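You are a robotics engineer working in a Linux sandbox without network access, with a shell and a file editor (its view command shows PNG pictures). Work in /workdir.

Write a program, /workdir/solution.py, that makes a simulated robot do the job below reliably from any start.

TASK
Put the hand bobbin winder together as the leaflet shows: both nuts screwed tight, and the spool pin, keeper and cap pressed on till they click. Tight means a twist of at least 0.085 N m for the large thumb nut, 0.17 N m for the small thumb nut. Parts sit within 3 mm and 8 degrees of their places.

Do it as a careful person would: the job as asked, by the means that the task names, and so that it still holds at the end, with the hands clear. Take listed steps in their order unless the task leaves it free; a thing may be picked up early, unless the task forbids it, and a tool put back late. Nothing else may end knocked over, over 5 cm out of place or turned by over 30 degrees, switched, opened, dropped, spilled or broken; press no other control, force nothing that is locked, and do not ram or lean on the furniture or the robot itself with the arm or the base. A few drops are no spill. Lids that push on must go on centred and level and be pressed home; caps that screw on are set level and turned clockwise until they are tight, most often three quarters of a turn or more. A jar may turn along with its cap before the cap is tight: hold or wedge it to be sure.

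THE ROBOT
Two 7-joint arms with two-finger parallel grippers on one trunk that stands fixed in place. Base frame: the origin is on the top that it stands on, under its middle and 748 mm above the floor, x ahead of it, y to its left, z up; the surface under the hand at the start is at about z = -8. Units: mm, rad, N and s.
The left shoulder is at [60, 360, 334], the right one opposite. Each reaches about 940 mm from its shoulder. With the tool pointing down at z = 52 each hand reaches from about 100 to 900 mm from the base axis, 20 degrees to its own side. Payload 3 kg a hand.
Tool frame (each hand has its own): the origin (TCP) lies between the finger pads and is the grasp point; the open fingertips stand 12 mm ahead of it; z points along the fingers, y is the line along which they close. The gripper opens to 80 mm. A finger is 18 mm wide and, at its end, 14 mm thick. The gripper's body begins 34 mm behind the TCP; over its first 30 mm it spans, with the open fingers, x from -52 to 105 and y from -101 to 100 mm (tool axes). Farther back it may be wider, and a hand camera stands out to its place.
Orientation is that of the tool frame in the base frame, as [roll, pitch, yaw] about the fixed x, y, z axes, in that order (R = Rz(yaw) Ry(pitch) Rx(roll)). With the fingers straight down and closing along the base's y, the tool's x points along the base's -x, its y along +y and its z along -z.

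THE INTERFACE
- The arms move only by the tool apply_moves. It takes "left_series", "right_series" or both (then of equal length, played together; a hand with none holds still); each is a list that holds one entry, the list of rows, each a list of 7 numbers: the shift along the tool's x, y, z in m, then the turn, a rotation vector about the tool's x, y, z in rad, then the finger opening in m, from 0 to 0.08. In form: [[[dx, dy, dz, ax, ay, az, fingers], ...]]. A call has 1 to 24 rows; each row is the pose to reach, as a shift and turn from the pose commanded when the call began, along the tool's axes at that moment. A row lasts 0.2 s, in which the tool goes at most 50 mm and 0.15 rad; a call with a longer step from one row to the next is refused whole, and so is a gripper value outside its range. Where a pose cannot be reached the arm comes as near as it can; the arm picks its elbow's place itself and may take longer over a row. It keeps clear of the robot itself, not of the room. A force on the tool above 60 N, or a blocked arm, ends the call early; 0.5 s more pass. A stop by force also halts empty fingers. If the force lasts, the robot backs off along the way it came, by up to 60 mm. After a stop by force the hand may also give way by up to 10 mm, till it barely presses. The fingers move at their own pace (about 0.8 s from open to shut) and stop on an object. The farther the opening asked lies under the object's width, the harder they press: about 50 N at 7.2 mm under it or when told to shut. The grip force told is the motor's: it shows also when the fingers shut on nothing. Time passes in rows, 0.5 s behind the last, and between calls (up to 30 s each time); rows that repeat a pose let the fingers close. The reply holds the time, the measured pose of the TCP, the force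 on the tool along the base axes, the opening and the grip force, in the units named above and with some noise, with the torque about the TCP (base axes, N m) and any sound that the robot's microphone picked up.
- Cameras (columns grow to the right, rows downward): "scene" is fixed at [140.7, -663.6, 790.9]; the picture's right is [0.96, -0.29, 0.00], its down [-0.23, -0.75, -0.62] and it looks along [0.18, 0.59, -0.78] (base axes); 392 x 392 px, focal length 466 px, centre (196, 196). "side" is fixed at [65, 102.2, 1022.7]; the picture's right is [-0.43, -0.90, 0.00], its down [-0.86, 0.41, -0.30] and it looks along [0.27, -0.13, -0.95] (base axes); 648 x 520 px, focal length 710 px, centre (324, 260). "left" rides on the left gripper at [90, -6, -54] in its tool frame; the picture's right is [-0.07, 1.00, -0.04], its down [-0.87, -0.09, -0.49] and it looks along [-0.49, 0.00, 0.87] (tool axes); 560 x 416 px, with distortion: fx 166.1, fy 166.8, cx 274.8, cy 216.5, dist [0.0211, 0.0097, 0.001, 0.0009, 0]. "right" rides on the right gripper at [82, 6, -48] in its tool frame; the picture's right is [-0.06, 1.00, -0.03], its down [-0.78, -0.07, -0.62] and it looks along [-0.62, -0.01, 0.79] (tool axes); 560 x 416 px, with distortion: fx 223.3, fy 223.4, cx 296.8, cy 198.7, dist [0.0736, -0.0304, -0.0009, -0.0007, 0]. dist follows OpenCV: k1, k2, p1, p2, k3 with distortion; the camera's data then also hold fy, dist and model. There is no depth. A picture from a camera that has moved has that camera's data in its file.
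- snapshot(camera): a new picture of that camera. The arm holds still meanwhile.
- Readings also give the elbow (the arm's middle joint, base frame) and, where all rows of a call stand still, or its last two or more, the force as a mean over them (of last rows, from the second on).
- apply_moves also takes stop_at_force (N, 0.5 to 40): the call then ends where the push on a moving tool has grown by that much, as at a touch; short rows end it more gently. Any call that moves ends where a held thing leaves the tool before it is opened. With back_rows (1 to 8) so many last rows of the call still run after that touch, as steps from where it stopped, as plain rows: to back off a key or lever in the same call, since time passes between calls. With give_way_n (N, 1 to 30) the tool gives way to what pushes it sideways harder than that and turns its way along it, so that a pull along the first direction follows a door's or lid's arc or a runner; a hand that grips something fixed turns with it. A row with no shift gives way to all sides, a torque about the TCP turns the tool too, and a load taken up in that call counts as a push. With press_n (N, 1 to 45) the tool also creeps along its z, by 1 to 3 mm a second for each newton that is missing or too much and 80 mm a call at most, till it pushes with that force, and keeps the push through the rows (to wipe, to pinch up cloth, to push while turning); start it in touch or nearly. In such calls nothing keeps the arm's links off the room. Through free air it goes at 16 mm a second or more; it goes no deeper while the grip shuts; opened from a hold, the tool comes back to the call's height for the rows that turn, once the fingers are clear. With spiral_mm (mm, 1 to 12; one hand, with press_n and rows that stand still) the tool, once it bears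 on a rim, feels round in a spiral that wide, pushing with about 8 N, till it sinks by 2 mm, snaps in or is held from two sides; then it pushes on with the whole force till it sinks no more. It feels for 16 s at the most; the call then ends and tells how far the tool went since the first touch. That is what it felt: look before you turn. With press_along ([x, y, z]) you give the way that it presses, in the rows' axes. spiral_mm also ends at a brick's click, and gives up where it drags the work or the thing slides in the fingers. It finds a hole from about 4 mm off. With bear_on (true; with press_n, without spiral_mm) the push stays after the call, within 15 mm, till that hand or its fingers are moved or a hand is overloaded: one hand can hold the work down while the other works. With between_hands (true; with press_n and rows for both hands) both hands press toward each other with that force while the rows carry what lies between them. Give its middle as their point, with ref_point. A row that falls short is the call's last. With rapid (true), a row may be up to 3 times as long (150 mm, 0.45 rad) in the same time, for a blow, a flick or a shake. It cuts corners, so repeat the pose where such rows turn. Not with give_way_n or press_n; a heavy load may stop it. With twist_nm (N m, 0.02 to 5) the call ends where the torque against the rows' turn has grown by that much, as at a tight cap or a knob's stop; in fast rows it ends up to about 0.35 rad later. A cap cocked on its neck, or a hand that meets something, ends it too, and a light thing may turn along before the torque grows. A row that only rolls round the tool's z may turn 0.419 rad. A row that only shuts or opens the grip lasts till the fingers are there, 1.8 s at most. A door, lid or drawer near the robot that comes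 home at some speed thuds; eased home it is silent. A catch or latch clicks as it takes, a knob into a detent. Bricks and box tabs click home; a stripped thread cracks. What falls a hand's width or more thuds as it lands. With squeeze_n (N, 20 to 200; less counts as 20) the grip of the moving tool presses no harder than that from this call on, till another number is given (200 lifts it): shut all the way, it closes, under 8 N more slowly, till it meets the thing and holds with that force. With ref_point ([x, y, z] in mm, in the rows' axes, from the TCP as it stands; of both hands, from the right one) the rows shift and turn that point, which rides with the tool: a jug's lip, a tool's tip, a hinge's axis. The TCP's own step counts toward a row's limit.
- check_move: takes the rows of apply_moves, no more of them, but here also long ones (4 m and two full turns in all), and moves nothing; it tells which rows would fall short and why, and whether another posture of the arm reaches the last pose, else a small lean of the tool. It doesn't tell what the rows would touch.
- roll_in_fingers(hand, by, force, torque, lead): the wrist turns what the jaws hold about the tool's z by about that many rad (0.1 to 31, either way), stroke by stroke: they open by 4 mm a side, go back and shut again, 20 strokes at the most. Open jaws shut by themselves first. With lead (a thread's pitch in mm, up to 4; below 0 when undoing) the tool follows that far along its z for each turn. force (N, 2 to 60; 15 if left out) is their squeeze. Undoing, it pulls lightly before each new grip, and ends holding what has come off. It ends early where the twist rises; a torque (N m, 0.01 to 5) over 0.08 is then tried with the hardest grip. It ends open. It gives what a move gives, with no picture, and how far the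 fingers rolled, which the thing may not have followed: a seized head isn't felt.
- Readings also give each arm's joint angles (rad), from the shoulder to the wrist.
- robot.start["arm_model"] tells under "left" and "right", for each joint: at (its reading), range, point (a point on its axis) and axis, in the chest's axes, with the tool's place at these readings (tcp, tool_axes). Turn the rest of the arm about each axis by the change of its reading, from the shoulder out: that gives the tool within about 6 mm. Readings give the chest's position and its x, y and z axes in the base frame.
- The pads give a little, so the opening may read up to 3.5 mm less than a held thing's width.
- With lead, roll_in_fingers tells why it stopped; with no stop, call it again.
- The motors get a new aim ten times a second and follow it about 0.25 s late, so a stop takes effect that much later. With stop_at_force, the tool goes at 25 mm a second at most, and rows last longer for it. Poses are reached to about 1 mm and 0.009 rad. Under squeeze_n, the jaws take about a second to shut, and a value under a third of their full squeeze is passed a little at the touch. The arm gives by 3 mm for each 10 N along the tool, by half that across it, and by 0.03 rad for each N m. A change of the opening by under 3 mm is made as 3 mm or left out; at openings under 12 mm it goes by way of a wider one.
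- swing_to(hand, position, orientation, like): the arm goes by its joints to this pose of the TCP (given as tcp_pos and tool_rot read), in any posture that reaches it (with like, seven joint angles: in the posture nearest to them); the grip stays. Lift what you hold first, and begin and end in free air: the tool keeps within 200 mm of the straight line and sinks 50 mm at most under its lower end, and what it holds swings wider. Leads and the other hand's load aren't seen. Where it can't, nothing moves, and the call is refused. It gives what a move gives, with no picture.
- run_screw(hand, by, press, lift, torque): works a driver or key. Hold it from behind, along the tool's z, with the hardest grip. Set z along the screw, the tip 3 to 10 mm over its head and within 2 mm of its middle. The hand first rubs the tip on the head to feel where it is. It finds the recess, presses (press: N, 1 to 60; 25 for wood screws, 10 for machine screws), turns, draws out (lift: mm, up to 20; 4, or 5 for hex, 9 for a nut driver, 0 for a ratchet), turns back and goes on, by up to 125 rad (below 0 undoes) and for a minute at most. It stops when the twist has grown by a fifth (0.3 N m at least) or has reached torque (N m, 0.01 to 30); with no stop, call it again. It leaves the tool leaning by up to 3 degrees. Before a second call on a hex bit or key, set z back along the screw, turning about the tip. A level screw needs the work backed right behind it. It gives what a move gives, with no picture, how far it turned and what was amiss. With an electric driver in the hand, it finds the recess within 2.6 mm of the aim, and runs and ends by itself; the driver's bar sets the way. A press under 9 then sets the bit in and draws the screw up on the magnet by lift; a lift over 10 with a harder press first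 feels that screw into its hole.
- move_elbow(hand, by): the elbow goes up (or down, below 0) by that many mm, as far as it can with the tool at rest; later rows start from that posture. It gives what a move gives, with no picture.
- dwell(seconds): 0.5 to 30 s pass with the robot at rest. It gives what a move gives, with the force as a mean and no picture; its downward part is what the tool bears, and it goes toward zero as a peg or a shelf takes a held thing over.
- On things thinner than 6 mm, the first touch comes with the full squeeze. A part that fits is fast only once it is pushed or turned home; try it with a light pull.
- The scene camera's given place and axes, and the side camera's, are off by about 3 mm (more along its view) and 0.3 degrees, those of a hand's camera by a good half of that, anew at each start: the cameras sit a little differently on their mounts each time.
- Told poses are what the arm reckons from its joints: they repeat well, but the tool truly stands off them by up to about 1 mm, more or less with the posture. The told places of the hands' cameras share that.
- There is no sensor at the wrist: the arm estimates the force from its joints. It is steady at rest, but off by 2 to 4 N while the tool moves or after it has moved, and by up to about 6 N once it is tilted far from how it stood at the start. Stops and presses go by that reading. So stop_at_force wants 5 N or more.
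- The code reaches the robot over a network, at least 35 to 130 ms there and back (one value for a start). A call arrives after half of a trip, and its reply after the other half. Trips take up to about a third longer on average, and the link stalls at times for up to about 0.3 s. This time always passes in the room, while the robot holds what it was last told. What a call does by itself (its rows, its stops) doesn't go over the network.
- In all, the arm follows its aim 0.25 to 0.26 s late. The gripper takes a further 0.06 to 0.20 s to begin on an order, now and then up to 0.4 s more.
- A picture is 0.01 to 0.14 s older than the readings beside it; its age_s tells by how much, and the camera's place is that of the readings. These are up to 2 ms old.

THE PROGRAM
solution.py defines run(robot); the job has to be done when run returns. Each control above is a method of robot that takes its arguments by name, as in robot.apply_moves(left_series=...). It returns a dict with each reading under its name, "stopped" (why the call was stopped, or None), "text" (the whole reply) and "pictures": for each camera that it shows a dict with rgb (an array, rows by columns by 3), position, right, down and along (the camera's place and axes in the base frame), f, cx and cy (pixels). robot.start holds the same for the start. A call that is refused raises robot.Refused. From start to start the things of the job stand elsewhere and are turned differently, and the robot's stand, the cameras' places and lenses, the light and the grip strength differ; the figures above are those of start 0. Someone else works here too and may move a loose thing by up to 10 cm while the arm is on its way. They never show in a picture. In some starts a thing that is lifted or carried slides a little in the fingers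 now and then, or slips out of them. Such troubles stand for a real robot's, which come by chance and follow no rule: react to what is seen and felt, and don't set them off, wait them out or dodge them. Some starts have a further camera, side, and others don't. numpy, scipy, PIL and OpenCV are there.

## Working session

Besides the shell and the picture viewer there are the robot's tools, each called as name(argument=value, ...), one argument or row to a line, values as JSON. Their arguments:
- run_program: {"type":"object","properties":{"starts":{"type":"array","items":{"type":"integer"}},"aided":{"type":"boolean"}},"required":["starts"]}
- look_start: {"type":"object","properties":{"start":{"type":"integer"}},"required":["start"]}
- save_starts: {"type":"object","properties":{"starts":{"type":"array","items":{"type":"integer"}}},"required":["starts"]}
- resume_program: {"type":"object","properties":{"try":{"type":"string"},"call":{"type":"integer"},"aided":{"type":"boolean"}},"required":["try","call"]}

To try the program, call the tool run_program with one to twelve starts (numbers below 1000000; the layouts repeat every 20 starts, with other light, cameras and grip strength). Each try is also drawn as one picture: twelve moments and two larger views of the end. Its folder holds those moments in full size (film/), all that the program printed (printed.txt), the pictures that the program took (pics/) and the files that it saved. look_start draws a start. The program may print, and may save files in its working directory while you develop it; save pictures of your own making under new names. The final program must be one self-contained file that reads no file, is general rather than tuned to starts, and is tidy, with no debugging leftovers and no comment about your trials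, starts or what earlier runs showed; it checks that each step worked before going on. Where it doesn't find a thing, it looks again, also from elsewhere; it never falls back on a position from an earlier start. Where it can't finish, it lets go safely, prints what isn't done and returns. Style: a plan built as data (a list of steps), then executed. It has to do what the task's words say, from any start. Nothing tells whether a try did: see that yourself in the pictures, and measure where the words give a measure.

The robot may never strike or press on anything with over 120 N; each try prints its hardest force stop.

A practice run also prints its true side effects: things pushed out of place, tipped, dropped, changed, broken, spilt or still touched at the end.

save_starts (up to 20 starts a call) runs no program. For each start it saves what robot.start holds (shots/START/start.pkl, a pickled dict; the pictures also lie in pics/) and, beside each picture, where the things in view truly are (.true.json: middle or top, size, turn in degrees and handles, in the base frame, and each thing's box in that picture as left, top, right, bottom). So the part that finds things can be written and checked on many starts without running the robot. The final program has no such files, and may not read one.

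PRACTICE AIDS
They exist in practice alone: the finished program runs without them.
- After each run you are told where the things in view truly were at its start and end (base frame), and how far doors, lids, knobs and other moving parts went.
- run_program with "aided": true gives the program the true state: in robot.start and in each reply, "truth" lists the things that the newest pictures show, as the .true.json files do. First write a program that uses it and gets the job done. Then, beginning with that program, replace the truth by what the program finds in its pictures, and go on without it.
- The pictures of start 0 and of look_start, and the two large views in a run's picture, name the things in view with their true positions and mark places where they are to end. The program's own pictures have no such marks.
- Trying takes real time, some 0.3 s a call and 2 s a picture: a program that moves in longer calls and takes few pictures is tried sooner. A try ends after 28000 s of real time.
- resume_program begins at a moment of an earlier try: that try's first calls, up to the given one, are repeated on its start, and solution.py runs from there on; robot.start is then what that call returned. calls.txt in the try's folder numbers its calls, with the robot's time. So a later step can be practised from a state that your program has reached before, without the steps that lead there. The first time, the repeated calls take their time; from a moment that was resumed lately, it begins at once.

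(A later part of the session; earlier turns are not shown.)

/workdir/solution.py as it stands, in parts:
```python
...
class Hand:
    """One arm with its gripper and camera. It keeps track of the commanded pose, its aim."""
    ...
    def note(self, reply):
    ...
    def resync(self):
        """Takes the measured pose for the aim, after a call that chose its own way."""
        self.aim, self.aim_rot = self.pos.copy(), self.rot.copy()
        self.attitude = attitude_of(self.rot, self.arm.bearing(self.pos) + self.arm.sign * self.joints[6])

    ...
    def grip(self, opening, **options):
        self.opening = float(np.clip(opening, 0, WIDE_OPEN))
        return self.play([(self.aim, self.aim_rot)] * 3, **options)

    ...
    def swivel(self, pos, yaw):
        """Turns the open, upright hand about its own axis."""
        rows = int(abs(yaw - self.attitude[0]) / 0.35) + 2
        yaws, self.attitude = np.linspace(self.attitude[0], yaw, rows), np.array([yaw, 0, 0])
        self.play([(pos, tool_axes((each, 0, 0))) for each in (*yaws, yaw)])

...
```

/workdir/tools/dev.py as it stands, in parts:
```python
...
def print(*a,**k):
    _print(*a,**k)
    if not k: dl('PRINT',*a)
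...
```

```bash
cd /workdir && cat src/a_kit.py; cat src/f_plan.py
```

```text
"""Puts the hand bobbin winder together. Units: mm, rad, N, s."""
import re
from contextlib import suppress
from dataclasses import dataclass, replace
from itertools import islice, product

import cv2
import numpy as np
from scipy.optimize import least_squares
from scipy.spatial.transform import Rotation

# --------------------------------------------------------------------------- the kit
# Shapes are stacks of upright cylinders (radius, bottom, top) at nominal size; one of no
# height is a ring drawn on a face, such as the mouth of a bore. The scale is measured.

PROFILES = {
    "crank wheel": [(54.6, 1, 11.8), (13, 11.8, 30), (4.2, 30, 30), (50.9, 11.8, 11.8)],
    "large thumb nut": [(14.65, 2.5, 14), (4.2, 14, 14)],
    "drive spindle": [(3, 0, 15.3), (13, 15.3, 24.6), (9, 24.6, 45.7), (3, 45.7, 66)],
    "long-arm bobbin": [(12.4, 0.2, 1.2), (11.6, 1.2, 10.2), (12.4, 10.2, 11.2), (4.1, 11.2, 11.2)],
    "bobbin keeper": [(3.1, 0.8, 0.8), (8, 0.8, 14.3)],
    "tension disc": [(17, 1, 4.9), (4.2, 4.9, 4.9)],
    "tension spring": [(7.2, 1.5, 15.6), (5.6, 15.6, 15.6)],
    "small thumb nut": [(12.55, 4, 14), (3.2, 14, 14)],
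    "spool pin": [(3.9, 0, 13), (18.7, 13, 22.7), (3, 22.7, 98.5)],
    "large spool": [(20, 0.5, 62), (3.9, 62, 62)],
    "spool cap": [(16, 1.5, 3), (8.9, 3, 17), (3.1, 17, 17)],
    "holder": [(11, 0.5, 18.5), (4, 18.5, 18.5)],
}
HEIGHT = {name: max(top for _, _, top in rows) for name, rows in PROFILES.items()}
RADIUS = {name: max(r for r, _, _ in rows) for name, rows in PROFILES.items()}
SHAFTS = ("drive spindle", "spool pin")
LONG = (*SHAFTS, "large spool")  # long enough for two hands
# How far the axis of a part that can lie on its side then dips toward its top.
DIP = {"spool pin": 0.205, "drive spindle": 0.19, "spool cap": 0.47, "large spool": 0.0, "bobbin keeper": 0.0,
       "tension spring": 0.0, "long-arm bobbin": 0.0, "large thumb nut": 0.0, "small thumb nut": 0.0}
# How far a part leans when it is propped up: the pin on its own stub, a flat part on an edge.
PROPPED = {"spool pin": 0.7, "crank wheel": 0.22, "tension disc": 0.25, "long-arm bobbin": 0.25,
           "large thumb nut": 0.25, "small thumb nut": 0.25, "spool cap": 0.25}

# Tints are (log red/green, log blue/green, log brightness), as mean and spread, once the
# camera is balanced on the base plate. A face is the radius and height of what shows from above.
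PLATE_COLOUR = (170, 165, 140)
BOARD_SPREAD = 0.1, 0.12, 0.45
PAPER_TINT = (0.0, -0.05, 5.15), (0.06, 0.06, 0.45)
LOOKS = {
    "crank wheel": ((51, 12), (0.85, -0.1, 4.4), (0.3, 0.45, 0.5)),
    "long-arm bobbin": ((12, 11), (-0.63, 0.49, 4.6), (0.3, 0.2, 0.5)),
    "spool cap": ((16, 6), (-0.85, 0.02, 4.4), (0.3, 0.2, 0.5)),
    "bobbin keeper": ((8, 14), (0.59, -0.9, 4.65), (0.2, 0.7, 0.5)),
    "small thumb nut": ((12.5, 14), (0.21, -1.1, 4.5), (0.13, 0.45, 0.5)),
    "large spool": ((20, 62), (0.0, -0.08, 5.4), (0.07, 0.08, 0.4)),
    "tension disc": ((17, 5), (-0.02, -0.03, 5.05), (0.07, 0.07, 0.45)),
    "large thumb nut": ((14.5, 14), (-0.03, 0.0, 4.15), (0.08, 0.08, 0.4)),
    "spool pin": ((18, 22), (-0.03, -0.01, 4.1), (0.1, 0.1, 1.2)),
    "drive spindle": ((10, 42), (-0.02, -0.02, 4.5), (0.08, 0.08, 0.7)),
    "tension spring": ((7.5, 13), (-0.05, -0.02, 4.4), (0.1, 0.1, 0.9)),
    "holder": ((11, 18), (0.18, -0.35, 5.0), (0.1, 0.2, 0.4)),
}

# The base, in its own frame: x along it toward the wheel, z up from the board.
PLATE_HALF, PLATE_CORNER, PLATE_TOP = (119.7, 65.8), 14.5, 21.0
POSTS = {
    "axle": ((50.0, 4.1), [(11.85, PLATE_TOP, 34.6), (3.9, 34.6, 77.0)]),
    "bush": ((-12.15, -24.95), [(8.65, PLATE_TOP, 35.6), (3.85, 35.6, 35.6)]),
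    "stud": ((-80.0, -33.85), [(8.85, PLATE_TOP, 34.6), (2.9, 34.6, 72.7)]),
    "socket": ((-85.0, 34.05), [(10.75, PLATE_TOP, 34.8), (3.95, 34.8, 34.8)]),
}
CRANK_ARM, CRANK_RADIUS, CRANK_TOP = 43.0, 6.5, 37.0
BOARD_THICKNESS, PEG_HEIGHT = 10.0, 12.0
LEAFLET_HALF, LEAFLET_HEIGHT, LEAFLET_LEAN = 210.0, 268.0, 0.48

UP = np.array([0.0, 0.0, 1.0])


class Trouble(Exception):
    """A step did not go as it should."""


def unit(v):
    return v / np.maximum(np.linalg.norm(v, axis=-1, keepdims=True), 1e-9)


def turn(vector):
    return Rotation.from_rotvec(vector).as_matrix()


def wrap(angle):
    return (angle + np.pi) % (2 * np.pi) - np.pi


def lattice(*axes):
    return np.stack(np.meshgrid(*axes, indexing="ij"), -1).reshape(-1, len(axes))


def stack(profile, x=0.0, y=0.0, z=0.0):
    """Rows (x, y, radius, bottom, top) of a profile that stands at x, y, z."""
    return np.array([(x, y, r, z + low, z + high) for r, low, high in profile], float)


def outer_radius(name, low, high):
    """A part's largest radius between two heights."""
    return max(r for r, bottom, top in PROFILES[name] if bottom < high and top > low)


@dataclass(eq=False)
class Body:
    """A shape at a pose: its foot's place, its axes and its scale."""
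    name: str
    pos: np.ndarray
    rot: np.ndarray
    scale: float
    rows: np.ndarray = None

    def __post_init__(self):
        self.pos = np.array(self.pos, float)
        if self.rows is None:
            self.rows = stack(PROFILES[self.name])

    def world(self, points):
        return self.scale * np.asarray(points, float) @ self.rot.T + self.pos

    def local(self, points):
        return (np.asarray(points, float) - self.pos) @ self.rot / self.scale

    def flat(self, places):
        """Places on the work top in the frame of an upright body."""
        return (places[..., :2] - self.pos[:2]) @ self.rot[:2, :2] / self.scale

    def at(self, height):
        return self.world([0, 0, height])

    @property
    def axis(self):
        return self.rot[:, 2]

    @property
    def middle(self):
        return self.at(HEIGHT[self.name] / 2)

    @property
    def top(self):
        return self.at(HEIGHT[self.name])

    @property
    def lying(self):
        return self.lean > 0.8

    @property
    def lean(self):
        return np.arccos(np.clip(self.axis[2], -1, 1))

    def moved(self, pos, rot):
        """The body, given in a frame at that pose, in the frame's parent."""
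        return replace(self, pos=pos + rot @ self.pos, rot=rot @ self.rot)

    def seen_from(self, pos, rot):
        return self.moved(-pos @ rot, rot.T)



# --------------------------------------------------------------------------- choosing grips

TILTS = (0.0, -0.15, -0.3, -0.45, -0.6, 0.15)
TIPPING = (-0.7, 0.3)            # the farthest that a hand can tilt just over the board
ROLLS = (0.0, 0.12, -0.12, 0.24, -0.24, 0.34, -0.34)
PAD = np.array([0.0, 0.0, 3.0])  # the point between the pads that a part's axis goes through
DETOUR = 25.0                    # the cost of first moving a part to a better place
HOVER = 135.0                    # height of the TCP over the board when it travels


@dataclass
class Stance:
    """A pose for a hand, and how awkward it is."""
    cost: float
    hand: Hand
    pos: np.ndarray
    attitude: np.ndarray
    opening: float


def corners(boxes):
    return np.vstack([lattice(*box.T) for box in boxes])


def grip_width(step, scale, along=None):
    """How wide the part is where it is held: from above, or from the side so far along it."""
    height = step.grip if along is None else along - 9
    return 2 * scale * outer_radius(step.part, height, height + 18)


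def upright_tcp(tip, attitude, axis=UP):
    """Where the TCP is when it holds a part by its top, with the fingers' foremost edge level with tip."""
    rot = tool_axes(attitude)
    return tip + 9 * axis * abs(axis @ rot[:, ::2]).sum() - rot @ PAD


def upright_tilt(held):
    """The tilt at which a held part stands upright."""
    return np.arctan2(-held.axis[0], -held.axis[2])


def yaws_round(hand, place):
    return hand.arm.easy_yaw(place) + np.arange(-2.6, 2.61, 0.2)


def stances(scene, hand, poses, opening, obstacles):
    """Those of the poses (place, attitude) that are clear and in reach from above, the best first."""
    boxes = hand.boxes(opening)
    tips, others = corners(boxes[1:3] + [[-2, -2, 0], [2, 2, 0]]), corners(np.delete(boxes, (1, 2), 0))
    rated = []
    for pos, attitude in poses:
        rot = tool_axes(attitude)
        points = np.vstack([pos + tips @ rot.T - 1.3 * UP, pos + others @ rot.T - 4 * UP])
        rise = max((scene.ground(points) - points[:, 2]).max(), 0)
        pos = pos - rise * rot[:, 2] / abs(rot[2, 2])
        gap = clearance(obstacles, pos, rot, boxes) if rise < 9 else 0
        if gap > 1:
            out = np.linalg.norm(hand.arm.outreach(pos, attitude))
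            cost = (8 / min(gap, 12) + 2 * abs(attitude[1]) ** 0.5 + 6 * abs(attitude[2]) + (rise / 5) ** 2
                    + 0.08 * (attitude[0] - hand.arm.easy_yaw(pos)) ** 2
                    + max((out - 560) / 200, (335 - out) / 25, 0)
                    + sum(bad.cost for bad in scene.shunned if bad.hand is hand
                          and np.linalg.norm((bad.pos - pos)[:2]) < 90 and abs(bad.attitude[0] - attitude[0]) < 0.7))
            rated.append(Stance(cost, hand, pos, np.array(attitude), opening))
    for stance in sorted(rated, key=lambda stance: stance.cost):
        over = np.array([*stance.pos[:2], max(scene.level + HOVER + 15, stance.pos[2] + 90)])
        if hand.reaches(over, stance.attitude) and hand.reaches(stance.pos, stance.attitude):
            yield stance


def seat_stance(scene, hand, step, tilt):
    """The best pose in which to hold the part at its seat, or None."""
    tip = scene.seat(step).at(step.grip)
    attitudes = [(yaw, tilt, 0.0) for yaw in yaws_round(hand, tip)]
    return next(stances(scene, hand, [(upright_tcp(tip, attitude), attitude) for attitude in attitudes],
                        grip_width(step, scene.scale) + PLAY, scene.obstacles(post=step.post)), None)


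def pick_poses(hand, part, step, tilt, along):
    """Poses in which the fingers close across a part's axis, from its top or so far along its side."""
    x, y, z = part.axis
    if along is None:
        lean = turn(part.lean * unit(np.array([-y, x, 0])))
        attitudes = [attitude_of(lean @ tool_axes((yaw, tilt, 0)), yaw) for yaw in yaws_round(hand, part.pos)]
        return [(upright_tcp(part.at(step.grip), attitude, part.axis), attitude) for attitude in attitudes]
    easy = hand.arm.easy_yaw(part.pos)
    attitudes = [(easy + wrap(np.arctan2(way * y, way * x) + way * np.tan(roll) * z - easy), tilt, roll)
                 for way in (1, -1) for roll in ROLLS]
    return [(part.at(along) - tool_axes(attitude) @ PAD, attitude) for attitude in attitudes]


def free_end(held, step):
    """How far along a part that one hand holds from the side the other hand's pads can take it."""
    return max(step.grip + 9, held.local(PAD)[2] + 27)


def handover_stances(scene, giver, taker, held, opening, step):
    """Poses in which a part held from the side is taken by its top, or None if there are none."""
    def works(stance):
        rot = tool_axes(stance.attitude)
        return (clearance(obstacles, stance.pos, rot, stance.hand.boxes(stance.opening)) > 10
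                and all(stance.hand.reaches(stance.pos - back * rot[:, 2], stance.attitude) for back in (0, 90)))

    along = free_end(held, step)
    if along > HEIGHT[step.part]:
        return None
    obstacles, way = scene.obstacles(), np.sign(upright_tilt(held))
    shell = np.vstack([lattice(*[np.linspace(low, high, int((high - low) / 12) + 2) for low, high in box.T])
                       for box in giver.boxes(opening)])
    for lean, slant in ((0.85, 0.0), (0.65, 0.0), (0.75, 0.2), (0.65, 0.4)):
        for x, y in ((400, 230), (400, 150), (400, -200), (420, 0)):
            give = Stance(8 * slant, giver, np.array([x, scene.base.pos[1] + giver.arm.sign * y, scene.level + 170]),
                          np.array([-way * giver.arm.sign * np.pi / 2, upright_tilt(held) - way * lean, 0]), opening)
            part = held.moved(give.pos, tool_axes(give.attitude))
            attitude = np.array([giver.arm.sign * np.pi / 2, lean + slant, 0])
            take = Stance(give.cost, taker, part.at(along) - tool_axes(attitude) @ PAD,
                          attitude, grip_width(step, scene.scale, along) + PLAY + 4)
            gap = clearance(give.pos + shell @ tool_axes(give.attitude).T, take.pos, tool_axes(attitude),
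                            taker.boxes(take.opening))
            if gap > 4 and works(give) and works(take):
                return give, take
    return None


def onward_cost(scene, stance, other, part, step):
    """How awkward it is to go on with a part that was taken in this way."""
    held = part.seen_from(stance.pos, tool_axes(stance.attitude))
    if not part.lying:
        then = seat_stance(scene, stance.hand, step, upright_tilt(held))
    elif part.name in LONG:
        then = (handover_stances(scene, stance.hand, other, held, stance.opening, step) or [None])[0]
    else:
        return 0.0 if upright_tilt(held) * stance.attitude[1] < 0 else DETOUR
    return then.cost if then else DETOUR


def pick_stance(scene, hands, part, step, only=None):
    """The best way to take a loose part such that it can also be brought to its seat, or else be stood up."""
    around, best, least = scene.obstacles(without=part), None, np.inf
    tilts = TIPPING if part.lying and part.name not in LONG else TILTS
    places = (step.side_grips or [HEIGHT[part.name] / 2]) if part.lying else [None]
    for tilt, along, (hand, other) in product(tilts, places, (hands, hands[::-1])):
        if only not in (None, hand) or least < 1.4 + 2 * abs(tilt) ** 0.5:
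            continue
        width = grip_width(step, scene.scale, along)
        rows = part.rows[len(PROFILES[part.name]):] if along is None else part.rows[part.rows[:, 2] > width]
        obstacles = np.vstack([around, skin(replace(part, rows=rows))]) if len(rows) else around
        options = stances(scene, hand, pick_poses(hand, part, step, tilt, along), width + PLAY, obstacles)
        for stance in islice(options, 3 if part.lying else 1):
            cost = stance.cost + onward_cost(scene, stance, other, part, step)
            if cost < least:
                best, least = replace(stance, cost=cost), cost
    return best
```

```bash
cd /workdir; cat build.sh; cat tools/dev.py; tail -40 solution.py; ls
```

```text
#!/bin/sh
# ./build.sh        -> final solution.py ; ./build.sh dev [extra.py] -> with the development harness
cd /workdir; cat src/[a-z]_*.py > solution.py
[ "$1" = dev ] && cat tools/dev.py $2 >> solution.py
python3 -m py_compile solution.py && rm -rf __pycache__; wc -l solution.py


# ======================= development harness =======================
import pickle, time as _t, traceback
np.set_printoptions(precision=2, suppress=True, linewidth=200)
class _Log:
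    def __init__(s): s.n=0; s.f=open('log.pkl','wb')
    def __len__(s): return s.n
    def append(s,e):
        n,b,V=e; s.n+=1
        pickle.dump((n,b.__dict__,[{**v.__dict__,'rgb':cv2.imencode('.png',v.rgb,[cv2.IMWRITE_PNG_COMPRESSION,1])[1],'image':None,'load':v.load and v.load.__dict__,'gain':v.image[::4,::4].mean((0,1))/np.maximum(v.rgb[::4,::4].mean((0,1)),1e-6)} for v in V]),s.f); s.f.flush()
LOG=_Log(); _F=open('dev.txt','w'); _S=dict(t=0,n=0,truth=[])
def dl(*a):
    print('%4.0f #%d'%(_S['t'],_S['n']),*a,file=_F,flush=True)
def _extra(r):
    return ' | '.join(re.sub(r' in row.*force on the tool changed.*',' by force',l)[:230] for l in r['text'].split('\n') if not re.match(r'(left_|right_|chest|time|stops so far|head pan|left joints|right joints)',l))
class Spy:
    def __init__(s,robot): s._r=robot; s.start=robot.start; s.Refused=robot.Refused
    def __getattr__(s,name):
        f=getattr(s._r,name)
        def g(**k):
            r=f(**k); _S['n']+=1; _S['t']=r.get('time',_S['t'])
            if r.get('truth'): _S['truth']=r['truth']
            if name!='snapshot':
                side=k.get('hand') or ('left' if 'left_series' in k else 'right'); e=_extra(r)
                o={a:b for a,b in k.items() if a in('press_n','spiral_mm','squeeze_n','twist_nm')}
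                if e or o or name!='apply_moves': dl('   ',name,side,o or '',r[side+'_tcp_pos'],'F',r[side+'_ft_force'],'M',r[side+'_moment'][2],'w',r[side+'_grip_width'],e)
            return r
        return g
def wrapm(cls,name,after=None,before=None):
    f=getattr(cls,name)
    def g(*a,**k):
        if before: before(*a,**k)
        r=f(*a,**k)
        if after: after(r,*a,**k)
        return r
    setattr(cls,name,g)
def _tr(name,p):
    T=[t for t in _S['truth'] if t['name']==name]
    if not T: return ''
    t=min(T,key=lambda t:np.linalg.norm(t['centre']-p)); return 'TRUE-est %s tilt %s'%((t['centre']-p).round(1),t['tilt'])
_fit=fit
def fit(body,views,*a,**k):
    import sys
    r=_fit(body,views,*a,**k); who=sys._getframe(1).f_code.co_name
    if who not in('measure','<listcomp>','find_base','sight_load'):
        LOG.append((who+' '+body.name,r[0],views))
        d=r[0].pos-body.pos; w=Rotation.from_matrix(r[0].rot@body.rot.T).as_rotvec()*100
        if body.name!='base': d=r[0].middle-body.middle
        if who=='sight_load': d=d@views[0].tool; w=w@views[0].tool
        dl('  fit',len(LOG)-1,who,body.name,'d',d,'w',w,'q %.2f'%r[1],'s %.4f'%r[0].scale if body.name=='base' else _tr(body.name,r[0].middle))
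    return r
def _follow(r,sc,body,views,*a,**k):
    LOG.append(('follow '+body.name,r or body,views)); dl('  follow',len(LOG)-1,body.name,body.middle,'GONE' if r is None else '%s ax %s q %.2f %s'%(r.middle-body.middle,r.axis,sc.measure(r,views,[])[1],_tr(body.name,r.middle)))
wrapm(Scene,'follow',_follow)
wrapm(Scene,'take_stock',lambda r,sc,views,names:(LOG.append(('stock',sc.base,views)),dl('stock',len(LOG)-1,len(sc.loose),'of',len(names),[(b.name[-8:],*b.middle.round().astype(int).tolist(),*'L'*bool(b.lying)) for b in sc.loose])))
wrapm(Job,'carry_out',before=lambda j,st:dl('STEP',st.part))
wrapm(Job,'approach',lambda r,*a:dl('  stance',r[1].hand.side,r[1].pos,r[1].attitude,'cost %.1f'%r[1].cost))
wrapm(Job,'close_on',lambda r,j,h,*a:dl('  held',h.held.pos,'tilt %.3f'%upright_tilt(h.held)))
wrapm(Job,'lower',lambda r,j,h,st:dl('  lowered',j.scene.base.local(h.load.pos),'rest',st.rest,h.attitude))
wrapm(Job,'press_home',lambda r,j,h,st,*a:h.held and dl('  pressed',j.scene.base.local(h.load.pos),'seat',st.seat))
def _inhand(r,h):
    T=[t for t in _S['truth'] if h.held is not None and t['name']==h.held.name]
    if T:
        t=min(T,key=lambda t:np.linalg.norm(t['centre']-h.load.middle)); d=(t['centre']-h.load.middle-3.7*UP*(t['name']=='crank wheel'))@h.rot
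        if np.linalg.norm(d)>1.8 or abs(t['tilt']-np.degrees(np.arccos(h.load.axis[2])))>2.5: dl('  INHAND true-kin (tool)',d.round(1),'tilt',t['tilt'],'kin %.0f'%np.degrees(np.arccos(h.load.axis[2])))
wrapm(Hand,'look',_inhand)
def _sl(j,h,v): _S['hp']=h.held.pos.copy(); LOG.append(('load '+h.held.name,h.load,[v]))
wrapm(Job,'sight_load',lambda r,j,h,v:dl('  sight_load',len(LOG)-1,h.held.pos-_S['hp']),_sl)
_print=print
def print(*a,**k):
    _print(*a,**k)
    if not k: dl('PRINT',*a)
wrapm(Hand,'play',lambda r,h,*a,**k: np.linalg.norm(h.aim-h.pos)>5 and dl('    off aim',h.side,h.pos-h.aim,h.pos,h.attitude,h.joints))
wrapm(Job,'carry_out',lambda r,j,st:_S.setdefault('ok',[]).append(st.part))
_run=run
def run(robot):
    t0=_t.time()
    try: _run(Spy(robot))
    except Exception as e:
        dl(traceback.format_exc()); print('EXC',repr(e)[:200])
    finally:
        print('confirmed',len(_S.get('ok',[])),'real %.0f cpu %.0f mem %d'%(_t.time()-t0,_t.process_time(),__import__('resource').getrusage(0).ru_maxrss/1024))
        """Does one step of the plan, in several tries if need be."""
        self.scene.shunned, self.sweeps = [], [0, 50, -60, 25, -30]
        for attempt in range(7):
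            if max(hand.time for hand in self.hands) > self.TIME_LIMIT:
                break
            try:
                if any(hand.held for hand in self.hands):
                    raise Trouble("it could not be set down")
                hand = attempt and self.find_on_post(step) or self.bring(step)
                if step.clicks:
                    self.press_home(hand, step)
                if step.twist:
                    self.screw_tight(hand, step)
                self.withdraw(hand, step)
                self.sight_seated(hand, step)
                self.done.append(step)
                return
            except self.mishaps as trouble:
                print(f"{step.part}: {trouble}")
                self.scene.shunned += [Stance(2.0, hand, hand.pos, hand.attitude, 0) for hand in self.hands]
                self.free_hands()
        raise Trouble(f"the {step.part} could not be put on")

def run(robot):
    np.set_printoptions(precision=2,suppress=True)
    h=Hand(robot,'left'); pos=h.pos.copy(); yaw=h.attitude[0]
    for sq in (200,45,20):
        out=[]
        for dy in (0,0.4,0.8,0,0.4,0.8):
            h.swivel(pos,yaw+dy); h.grip(33,squeeze_n=sq)
            t=h.time; r=h.note(robot.roll_in_fingers(hand='left',by=0.15,force=40,torque=0.3,lead=1.0)); h.opening=h.width; h.resync()
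            out.append((re.findall(r'rolled: ([\d.]+)',r['text']),'rose' in r['text'],re.findall(r'limit at (\d+)',r['text']),round(h.time-t)))
        print(sq,out)
    for sq in (45,40,35):
        out=[]
        for dy in (0,0.8,0,0.8):
            h.swivel(pos,yaw+dy)
            R=[h.grip(0,squeeze_n=sq)]+[h.play([(h.aim,h.aim_rot)]) for _ in range(3)]; f=R[-1]['left_finger_force']; R.append(h.grip(33)); h.resync()
            out.append((f,[int(x) for r in R for x in re.findall(r'limit at (\d+)',r['stopped'] or '')]))
        print('hold',sq,out)
build.sh
dv
old
pics
py
runs
shots
solution.py
src
start0
tools
v
```

```bash
cd /workdir && ./dv 034_start137 "STEP small" | cut -c1-260 | head -90
```

```text
 712 #388 STEP small thumb nut
 720 #395 follow 50 small thumb nut [236.5 -293.41 6.52] [0.31 0.1 0.42] ax [0. 0. 1.] q 0.86 
 720 #395 stance left [236.81 -293.31 16.07] [-2.09 -0. 0. ] cost 2.0
 732 #400 left {'squeeze_n': 200.0} [237.1,-293.1,16.2] F [0.9,-1.1,-0.4] M -0.04 w 22.5 
 732 #400 held [-0.3 -0. 15.95] tilt 0.002
 741 #407 fit 51 locate_base base d [0.14 -0.54 -0.43] w [0. 0. 0.03] q 0.91 s 0.9580
 741 #407 sight_load 52 [0. 0. 0.]
 750 #411 left [300.4,129.3,79.9] F [1.5,-0.6,1.5] M -0.02 w 22.5 stopped by force
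 750 #411 lowered [-80.02 -34.56 67.34] rest 67 [-1.55 0. 0. ]
 765 #417 roll_in_fingers left [299.7,129.3,72.7] F [2.1,-3.2,-0.4] M -0.2 w 36.1 fingers rolled: 3.002 | strokes: 2
 777 #419 roll_in_fingers left [300.4,129.4,73.5] F [2.3,-1.1,-0.2] M -0.14 w 37.4 fingers rolled: 3.002 | strokes: 2
 789 #421 roll_in_fingers left [300.9,130.0,74.0] F [1.3,-1.6,-0.5] M -0.07 w 37.4 fingers rolled: 3.002 | strokes: 2
 801 #423 roll_in_fingers left [300.3,129.6,72.4] F [1.6,-0.1,0.2] M -0.08 w 37.3 fingers rolled: 3.002 | strokes: 2
 813 #425 roll_in_fingers left [300.7,129.4,73.5] F [1.2,-0.1,-0.8] M 0.02 w 37.1 fingers rolled: 3.002 | strokes: 2
 825 #427 roll_in_fingers left [300.0,128.7,73.1] F [0.6,-0.3,0.1] M 0.02 w 36.3 fingers rolled: 3.002 | strokes: 2
 837 #429 roll_in_fingers left [300.4,129.1,73.2] F [1.5,-1.0,-0.9] M -0.04 w 36.3 fingers rolled: 3.002 | strokes: 2
 848 #431 roll_in_fingers left [301.6,128.4,73.5] F [0.1,-0.9,-0.7] M -0.2 w 37.6 fingers rolled: 3.002 | strokes: 2
 861 #433 roll_in_fingers left [302.7,130.2,73.6] F [1.2,-0.6,-0.6] M -0.01 w 37.6 fingers rolled: 3.002 | strokes: 2
 873 #435 roll_in_fingers left [300.4,129.7,73.4] F [0.6,-1.2,-1.0] M 0.08 w 36.1 fingers rolled: 3.002 | strokes: 2
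 885 #437 roll_in_fingers left [300.1,130.5,73.9] F [0.7,-2.6,-0.6] M -0.09 w 36.1 fingers rolled: 3.002 | strokes: 2
 896 #439 roll_in_fingers left [300.1,129.1,72.8] F [1.5,0.2,0.2] M -0.06 w 36.0 fingers rolled: 3.002 | strokes: 2
 916 #441 roll_in_fingers left [301.4,128.9,73.5] F [1.6,-0.6,1.5] M -0.12 w 37.1 fingers rolled: 2.251 | strokes: 3 | stopped: the twist at the wrist rose to the torque asked for
 919 #443 left {'squeeze_n': 200} [300.7,128.7,73.6] F [1.5,-1.8,-1.8] M 0.13 w 22.8 stopped in row 3 (left hand): the force on the tool passed its limit at 83 N (the readings are from after the stop)
 921 #444 left {'twist_nm': 0.401} [300.4,128.8,72.7] F [1.8,-0.7,-1.2] M 0.12 w 22.8 stopped in row 1 (left hand): the force on the tool passed its limit at 88 N (the readings are from after the stop)
 922 #445 left [300.6,128.8,71.5] F [0.9,-1.9,0.4] M 0.04 w 32.6 stopped in row 1 (left hand): the force on the tool passed its limit at 87 N (the readings are from after the stop)
 925 #447 left {'squeeze_n': 200} [301.6,128.3,73.7] F [6.0,-3.8,-1.8] M -0.09 w 22.8 stopped in row 3 (left hand): the force on the tool passed its limit at 90 N (the readings are from after the stop)
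 926 #448 left {'twist_nm': 0.401} [301.1,128.4,73.3] F [3.0,-1.1,-1.5] M 0.15 w 22.8 stopped in row 1 (left hand): the force on the tool passed its limit at 87 N (the readings are from after the stop)
 930 #449 left [301.3,128.7,71.7] F [0.8,-1.3,-1.3] M -0.11 w 32.8 stopped in row 1 (left hand): the force on the tool passed its limit at 83 N (the readings are from after the stop)
 944 #451 roll_in_fingers left [300.9,129.6,73.5] F [0.7,-1.0,-1.6] M -0.17 w 36.0 fingers rolled: 0.035 | strokes: 2 | stopped: the twist at the wrist rose to the torque asked for
 948 #453 left {'squeeze_n': 200} [301.2,128.2,73.3] F [3.3,-1.4,-2.4] M 0.32 w 22.8 stopped in row 3 (left hand): the force on the tool passed its limit at 92 N (the readings are from after the stop)
 949 #454 left {'twist_nm': 0.401} [301.3,128.4,72.7] F [3.2,-0.9,-1.9] M 0.2 w 22.8 stopped in row 1 (left hand): the force on the tool passed its limit at 83 N (the readings are from after the stop)
 950 #455 left [301.9,128.6,71.5] F [1.9,-0.7,0.1] M 0.03 w 32.6 stopped in row 1 (left hand): the force on the tool passed its limit at 93 N (the readings are from after the stop)
 953 #457 left {'squeeze_n': 200} [300.9,128.4,74.0] F [4.8,-1.6,-1.1] M 0.13 w 22.8 stopped in row 3 (left hand): the force on the tool passed its limit at 84 N (the readings are from after the stop)
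 954 #458 left {'twist_nm': 0.401} [300.6,128.5,73.8] F [2.3,-0.4,-1.1] M 0.2 w 22.8 stopped in row 1 (left hand): the force on the tool passed its limit at 78 N (the readings are from after the stop)
 960 #462 swing_to left [300.4,128.8,101.3] F [2.7,-1.4,-0.2] M -0.09 w 79.7 
 962 #466 fit 53 locate_base base d [-0.56 0.33 -1.82] w [0. 0. -1.] q 0.26 s 0.9571
 962 #466 fit 54 locate_base base d [-7.99 -0.18 0.38] w [0. 0. -9.03] q 0.87 s 0.9576
 962 #466 fit 55 <genexpr> small thumb nut d [0.01 0.01 0.57] w [0. 0. 0.] q 0.83 
 962 #466 STEP spool pin
 968 #469 swing_to left [347.7,422.0,150.0] F [2.4,-2.1,-0.5] M 0.04 w 79.7 
 972 #475 follow 56 spool pin [343.97 449.34 8.76] [0.38 -0.13 -0.17] ax [-0.1 0.94 -0.34] q 0.80 
 972 #475 stance left [347.73 421.25 21.63] [-1.5 0. -0.12] cost 2.1
 985 #482 left {'squeeze_n': 200.0} [347.9,421.3,22.0] F [0.3,-0.5,-0.2] M -0.03 w 34.7 
 985 #482 held [-16.23 -0. -2.5 ] tilt -1.920
1001 #487 swing_to right [359.7,-620.1,290.1] F [-0.4,-2.4,1.6] M 0.23 w 80.0 
1009 #491 off aim right [4.6 -0.67 -1.84] [444.6 182.8 246.7] [1.57 0.85 0. ] [0.63 0.31 0.33 2.05 1.37 0.39 -1.86]
1011 #494 fit 57 hand_over spool pin d [0.21 -0.58 -0.14] w [-1.2 4.35 -2.77] q 0.80 
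1020 #499 right {'squeeze_n': 200.0} [400.0,223.8,211.8] F [-0.7,-3.0,-1.0] M 0.19 w 5.6 
1020 #499 held [1.03 0. 84.12] tilt 0.012
1030 #503 swing_to left [360.0,619.8,289.8] F [1.1,-0.4,-0.3] M 0.02 w 54.7 
1032 #504 swing_to right [400.1,223.9,211.8] F [-0.4,-1.1,-1.4] M 0.03 w 5.5 
1035 #506 swing_to right [352.0,178.5,141.9] F [0.0,-3.6,0.4] M -0.02 w 5.5 
1037 #509 fit 58 locate_base base d [0.92 -0.3 -0.24] w [0. 0. 0.84] q 0.90 s 0.9584
1037 #509 sight_load 59 [0. 0. 0.]
1042 #511 right [365.0,119.8,115.8] F [-1.3,-3.7,3.2] M 0.11 w 5.5 stopped by force
1042 #512 sight_load 60 [0. 0. 0.]
1059 #513 right {'press_n': 8,'spiral_mm': 4} [365.6,119.9,113.8] F [-1.2,-4.6,9.8] M 0.21 w 5.5 the right tool went since the first touch: [0.3,0.0,-1.2]
1059 #513 lowered [-85.07 35.36 31.42] rest 27.5 [1.79 0.01 -0.01]
1061 #514 right {'press_n': 10} [365.3,119.7,113.8] F [-0.7,-3.6,9.4] M 0.22 w 5.5 
1063 #515 right {'press_n': 14} [365.0,119.5,113.1] F [-1.0,-3.0,13.6] M 0.24 w 5.5 
1065 #516 right {'press_n': 18} [365.5,119.7,110.6] F [0.0,-2.9,17.5] M 0.22 w 5.5 
1067 #517 right {'press_n': 22} [365.6,120.0,110.1] F [0.0,-4.0,22.1] M 0.25 w 5.5 
1068 #518 right {'press_n': 26} [365.5,120.5,109.9] F [-0.3,-4.3,25.6] M 0.23 w 5.5 
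1070 #519 right {'press_n': 30} [365.4,120.6,109.2] F [-0.4,-3.3,29.9] M 0.21 w 5.5 
1070 #519 off aim right [1.02 3.43 -4.6 ] [365.4 120.6 109.2] [1.79 0.01 -0.01] [0.96 0.4 0.04 2.17 -0.03 0.55 -0.77]
1072 #520 right {'press_n': 34} [365.2,120.5,108.8] F [-1.1,-2.3,32.7] M 0.23 w 5.5 
1072 #520 off aim right [0.96 4.05 -5. ] [365.2 120.5 108.8] [1.79 0.01 -0.01] [0.96 0.4 0.04 2.17 -0.03 0.54 -0.77]
1074 #521 right {'press_n': 38} [365.9,120.4,104.7] F [-0.9,-6.4,38.2] M 0.26 w 5.5 heard: snap
1074 #521 off aim right [1.7 4.63 -9.1 ] [365.9 120.4 104.7] [1.79 0.01 -0.01] [0.95 0.41 0.05 2.17 -0.03 0.53 -0.77]
1076 #522 pressed [-86.55 34.56 22.03] seat 22.2
1083 #529 fit 61 locate_base base d [1.19 -0.56 -0.07] w [0. 0. -1.] q 0.92 s 0.9595
1083 #529 fit 62 <genexpr> spool pin d [-0.81 0.15 1.59] w [0. 0. 0.] q 0.79 
1083 #529 STEP large spool
1091 #531 swing_to right [359.9,-619.8,289.6] F [0.2,-1.8,0.8] M 0.01 w 79.6 
1094 #533 swing_to right [359.6,-620.5,289.7] F [-0.5,-0.4,0.3] M 0.12 w 79.6 
1097 #534 swing_to left [359.9,619.5,290.1] F [0.0,-1.5,-1.6] M -0.16 w 54.7 
1103 #536 swing_to left [451.8,118.7,134.7] F [-0.1,-2.0,0.2] M -0.14 w 79.7 
1107 #542 follow 63 large spool [451.98 118.97 29.86] [0.46 0.19 -0.13] ax [0. 0. 1.] q 0.79 
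1107 #542 stance left [452.44 119.16 45.56] [-0.94 -0. 0. ] cost 1.3
1116 #547 left {'squeeze_n': 200.0} [452.3,119.2,45.3] F [1.0,-0.7,0.1] M -0.02 w 37.8 
1116 #547 held [-0.25 -0. 45.21] tilt -0.003
1122 #553 fit 64 locate_base base d [-0.88 0.73 0.06] w [0. 0. -0.44] q 0.97 s 0.9577
1122 #553 sight_load 65 [0. 0. 0.]
1122 #553 fit 66 aim_at_post spool pin d [-0.71 0.61 0.75] w [-1.53 -1.51 0. ] q 0.86 
1149 #563 left [365.6,119.8,88.1] F [2.2,-1.9,0.1] M 0.0 w 37.6 stopped by force
1149 #563 lowered [-85.27 33.12 45.23] rest 45.7 [-1.45 -0. 0. ]
1156 #570 fit 67 locate_base base d [-0.37 0.35 -0. ] w [0. 0. 0.22] q 0.98 s 0.9565
1156 #570 fit 68 <genexpr> large spool d [-0.55 0.45 0.66] w [0. 0. 0.] q 0.75 
1156 #570 STEP spool cap
1163 #576 follow 69 spool cap [309.83 -205.67 7.84] [0.61 0.43 0.84] ax [0. 0. 1.] q 0.89 
```

```bash
cd /workdir && ls runs | tail -30; cat runs/037*/printed.txt | cut -c1-400 | head -20; cat runs/036*/printed.txt | cut -c1-400 | head -30; cat runs/035*/printed.txt | cut -c1-300 | head -40
```

```text
029_start89
030_start100
030_start101
030_start102
030_start103
030_start106
030_start107
030_start110
030_start111
031_start104
031_start105
031_start108
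031_start109
031_start112
031_start113
031_start118
031_start119
032_start113
033_start113
034_start120
034_start121
034_start123
034_start127
034_start132
034_start135
034_start136
034_start137
035_start137
036_start137
037_start137
200 [(['0.0'], True, [], 12), (['0.157'], False, [], 5), (['0.157'], False, [], 5), (['0.157'], False, [], 5), (['0.157'], False, [], 5), (['0.157'], False, [], 5)]
45 [(['0.157'], False, [], 5), (['0.157'], False, [], 5), (['0.157'], False, [], 5), (['0.157'], False, [], 5), (['0.157'], False, [], 5), (['0.157'], False, [], 5)]
20 [(['0.157'], False, [], 5), (['0.157'], False, [], 5), (['0.157'], False, [], 5), (['0.157'], False, [], 5), (['0.157'], False, [], 5), (['0.157'], False, [], 5)]
hold 45 [(37.6, []), (41.2, []), (35.9, []), (41.7, [])]
hold 40 [(36.3, []), (36.7, []), (35.8, []), (36.6, [])]
hold 35 [(29.8, []), (36.5, []), (36.5, []), (36.4, [])]
('yaw', 0) [ 0.25  0.07  0.47  2.93 -0.09  0.13 -0.7 ] M std [0.12 0.22 0.13] [85, 81, 92, 122, 88, 113]
('yaw', 0.8) [ 0.36  0.07  0.38  2.91 -0.02  0.16  0.02] M std [0.47 0.39 0.12] [86, 96, 114, 123, 109, 119]
('yaw', 1.5) [ 0.46  0.06  0.28  2.92 -0.05  0.16  0.75] M std [0.39 0.22 0.11] [64, 68]
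('yaw', -0.8) [ 0.18  0.07  0.52  2.92 -0.23  0.15 -1.41] M std [0.39 0.38 0.09] [61, 64, 60, 65, 63, 60]
('yaw', -1.5) [ 0.05  0.08  0.64  2.92 -0.24  0.16 -2.12] M std [0.22 0.18 0.09] [67]
('dz', 2) [ 0.23  0.07  0.5   2.92 -0.08  0.16 -0.73] M std [0.24 0.45 0.19] [90, 82, 88, 79, 76]
('dz', 4) [ 0.24  0.05  0.48  2.92 -0.13  0.18 -0.69] M std [0.22 0.51 0.17] [75, 67, 76, 60]
('dz', 7) [ 0.24  0.03  0.5   2.92 -0.08  0.19 -0.72] M std [0.23 0.33 0.15] [71, 71]
('dz', -2) [ 0.23  0.09  0.47  2.92 -0.16  0.14 -0.67] M std [0.13 0.35 0.15] [72, 73, 78, 80, 71, 82]
('dx', 3) [ 0.23  0.07  0.49  2.92 -0.12  0.17 -0.7 ] M std [0.19 0.2  0.08] [78, 76, 66, 70, 60, 61]
('dx', -3) [ 0.24  0.08  0.47  2.91 -0.16  0.15 -0.66] M std [0.2  0.53 0.17] [75, 73, 74, 79, 116, 92]
('right', 0) [ 0.54  0.51  0.53  2.21 -0.51  0.54 -0.43] M std [0.23 0.16 0.08] []
('right', 0.8) [ 0.4   0.58  0.67  2.19 -0.66  0.59 -1.14] M std [0.16 0.14 0.02] []
('right', -0.8) [ 0.7   0.48  0.38  2.22 -0.36  0.5   0.27] M std [0.21 0.27 0.12] []
[301.2 128.6  73.1] [-1.54 -0.    0.  ] [ 0.27  0.07  0.45  2.91 -0.17  0.17 -0.66] 37.1
(0, 20) [301.2, 128.6, 73.1] [0.9, 0.2, -0.9] [-0.03, -0.07, -0.11] 23.1 17.4 
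   hold [301.2, 128.6, 73.1] [1.0, 0.0, -1.2] [-0.02, -0.14, -0.08] 23.1 17.6 
(0, 30) [300.9, 128.7, 73.0] [0.4, 0.2, -0.9] [-0.16, -0.42, -0.21] 23.0 28.9 
   hold [300.9, 128.8, 73.0] [2.8, -2.0, -0.1] [-0.25, 0.53, 0.09] 23.0 29.5 
(0, 40) [300.6, 129.0, 72.9] [-3.0, 2.6, 10.8] [-0.01, -0.13, -0.26] 22.9 34.9 
   hold [300.7, 129.1, 72.8] [0.1, 0.8, 0.5] [-0.08, -0.41, -0.2] 22.9 35.5 
(0, 50) [301.2, 128.8, 73.6] [2.8, -1.4, -2.5] [0.04, -0.04, 0.12] 22.8 47.2  71 N 
   hold [301.3, 128.7, 73.1] [4.7, -3.3, 0.1] [-0.1, 0.11, -0.15] 22.8 47.0  66 N 
(0, 200) [301.1, 128.8, 73.2] [3.9, -1.2, -4.3] [0.14, 0.1, 0.07] 22.8 61.8  88 N 
   hold [300.9, 128.8, 72.8] [2.2, -1.4, -2.2] [0.29, -0.21, 0.22] 22.8 61.1  81 N 
(0.3, 40) [300.7, 128.8, 74.0] [0.7, -2.3, -0.5] [-0.08, 0.36, 0.11] 22.9 36.7 
   hold [300.8, 128.8, 73.6] [2.2, -2.7, -1.1] [-0.05, 0.58, 0.25] 22.9 36.1 
(0.3, 200) [300.6, 128.1, 73.1] [0.7, -0.2, 0.0] [-0.34, 0.59, 0.01] 22.8 61.8  87 N 
   hold [300.5, 128.2, 72.9] [0.6, -1.2, 0.0] [-0.23, 0.51, -0.02] 22.8 62.1  85 N 
(-0.8, 40) [300.6, 128.9, 73.0] [4.1, -3.8, -0.1] [0.19, 0.37, -0.08] 22.9 35.2 
   hold [300.6, 128.9, 73.0] [2.0, -1.6, 1.1] [0.77, 0.29, -0.22] 22.9 35.6 
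(-0.8, 200) [300.2, 129.0, 72.9] [1.5, -2.8, -0.7] [0.01, 0.29, 0.07] 22.8 61.7 
   hold [300.5, 128.8, 72.8] [3.3, -3.0, -3.0] [0.42, 0.09, 0.15] 22.8 62.1 
```

```bash
cd /workdir && cat src/[a-g]_*.py > solution.py && cat >> solution.py <<'E'

def run(robot):
    np.set_printoptions(precision=2,suppress=True)
    h=Hand(robot,'left'); pos=h.pos.copy(); yaw=h.attitude[0]
    def head():
        r=robot.snapshot(camera='left')
        return [(t['name'][:5],t['turn'] if 'turn' in t else t) for t in r['truth'] if 'base' in t['name'] or 'small th' in t['name']]
    print(head())
    for by,force,n in ((3.0,15,3),(0.4,15,3),(0.4,40,3),(0.8,40,3),(0.4,25,3)):
        for k in range(n):
            h.swivel(pos,yaw+(1.5 if by>1 else 0.4*k)); h.grip(33)
            t=h.time; r=h.note(robot.roll_in_fingers(hand='left',by=by,force=force,torque=0.23,lead=1.0)); h.opening=h.width; h.resync()
            print(by,force,re.findall(r'rolled: ([\d.]+)',r['text']),'rose' in r['text'],re.findall(r'limit at (\d+)',r['text']),round(h.time-t),head())
E
```

```text
(no output)
```

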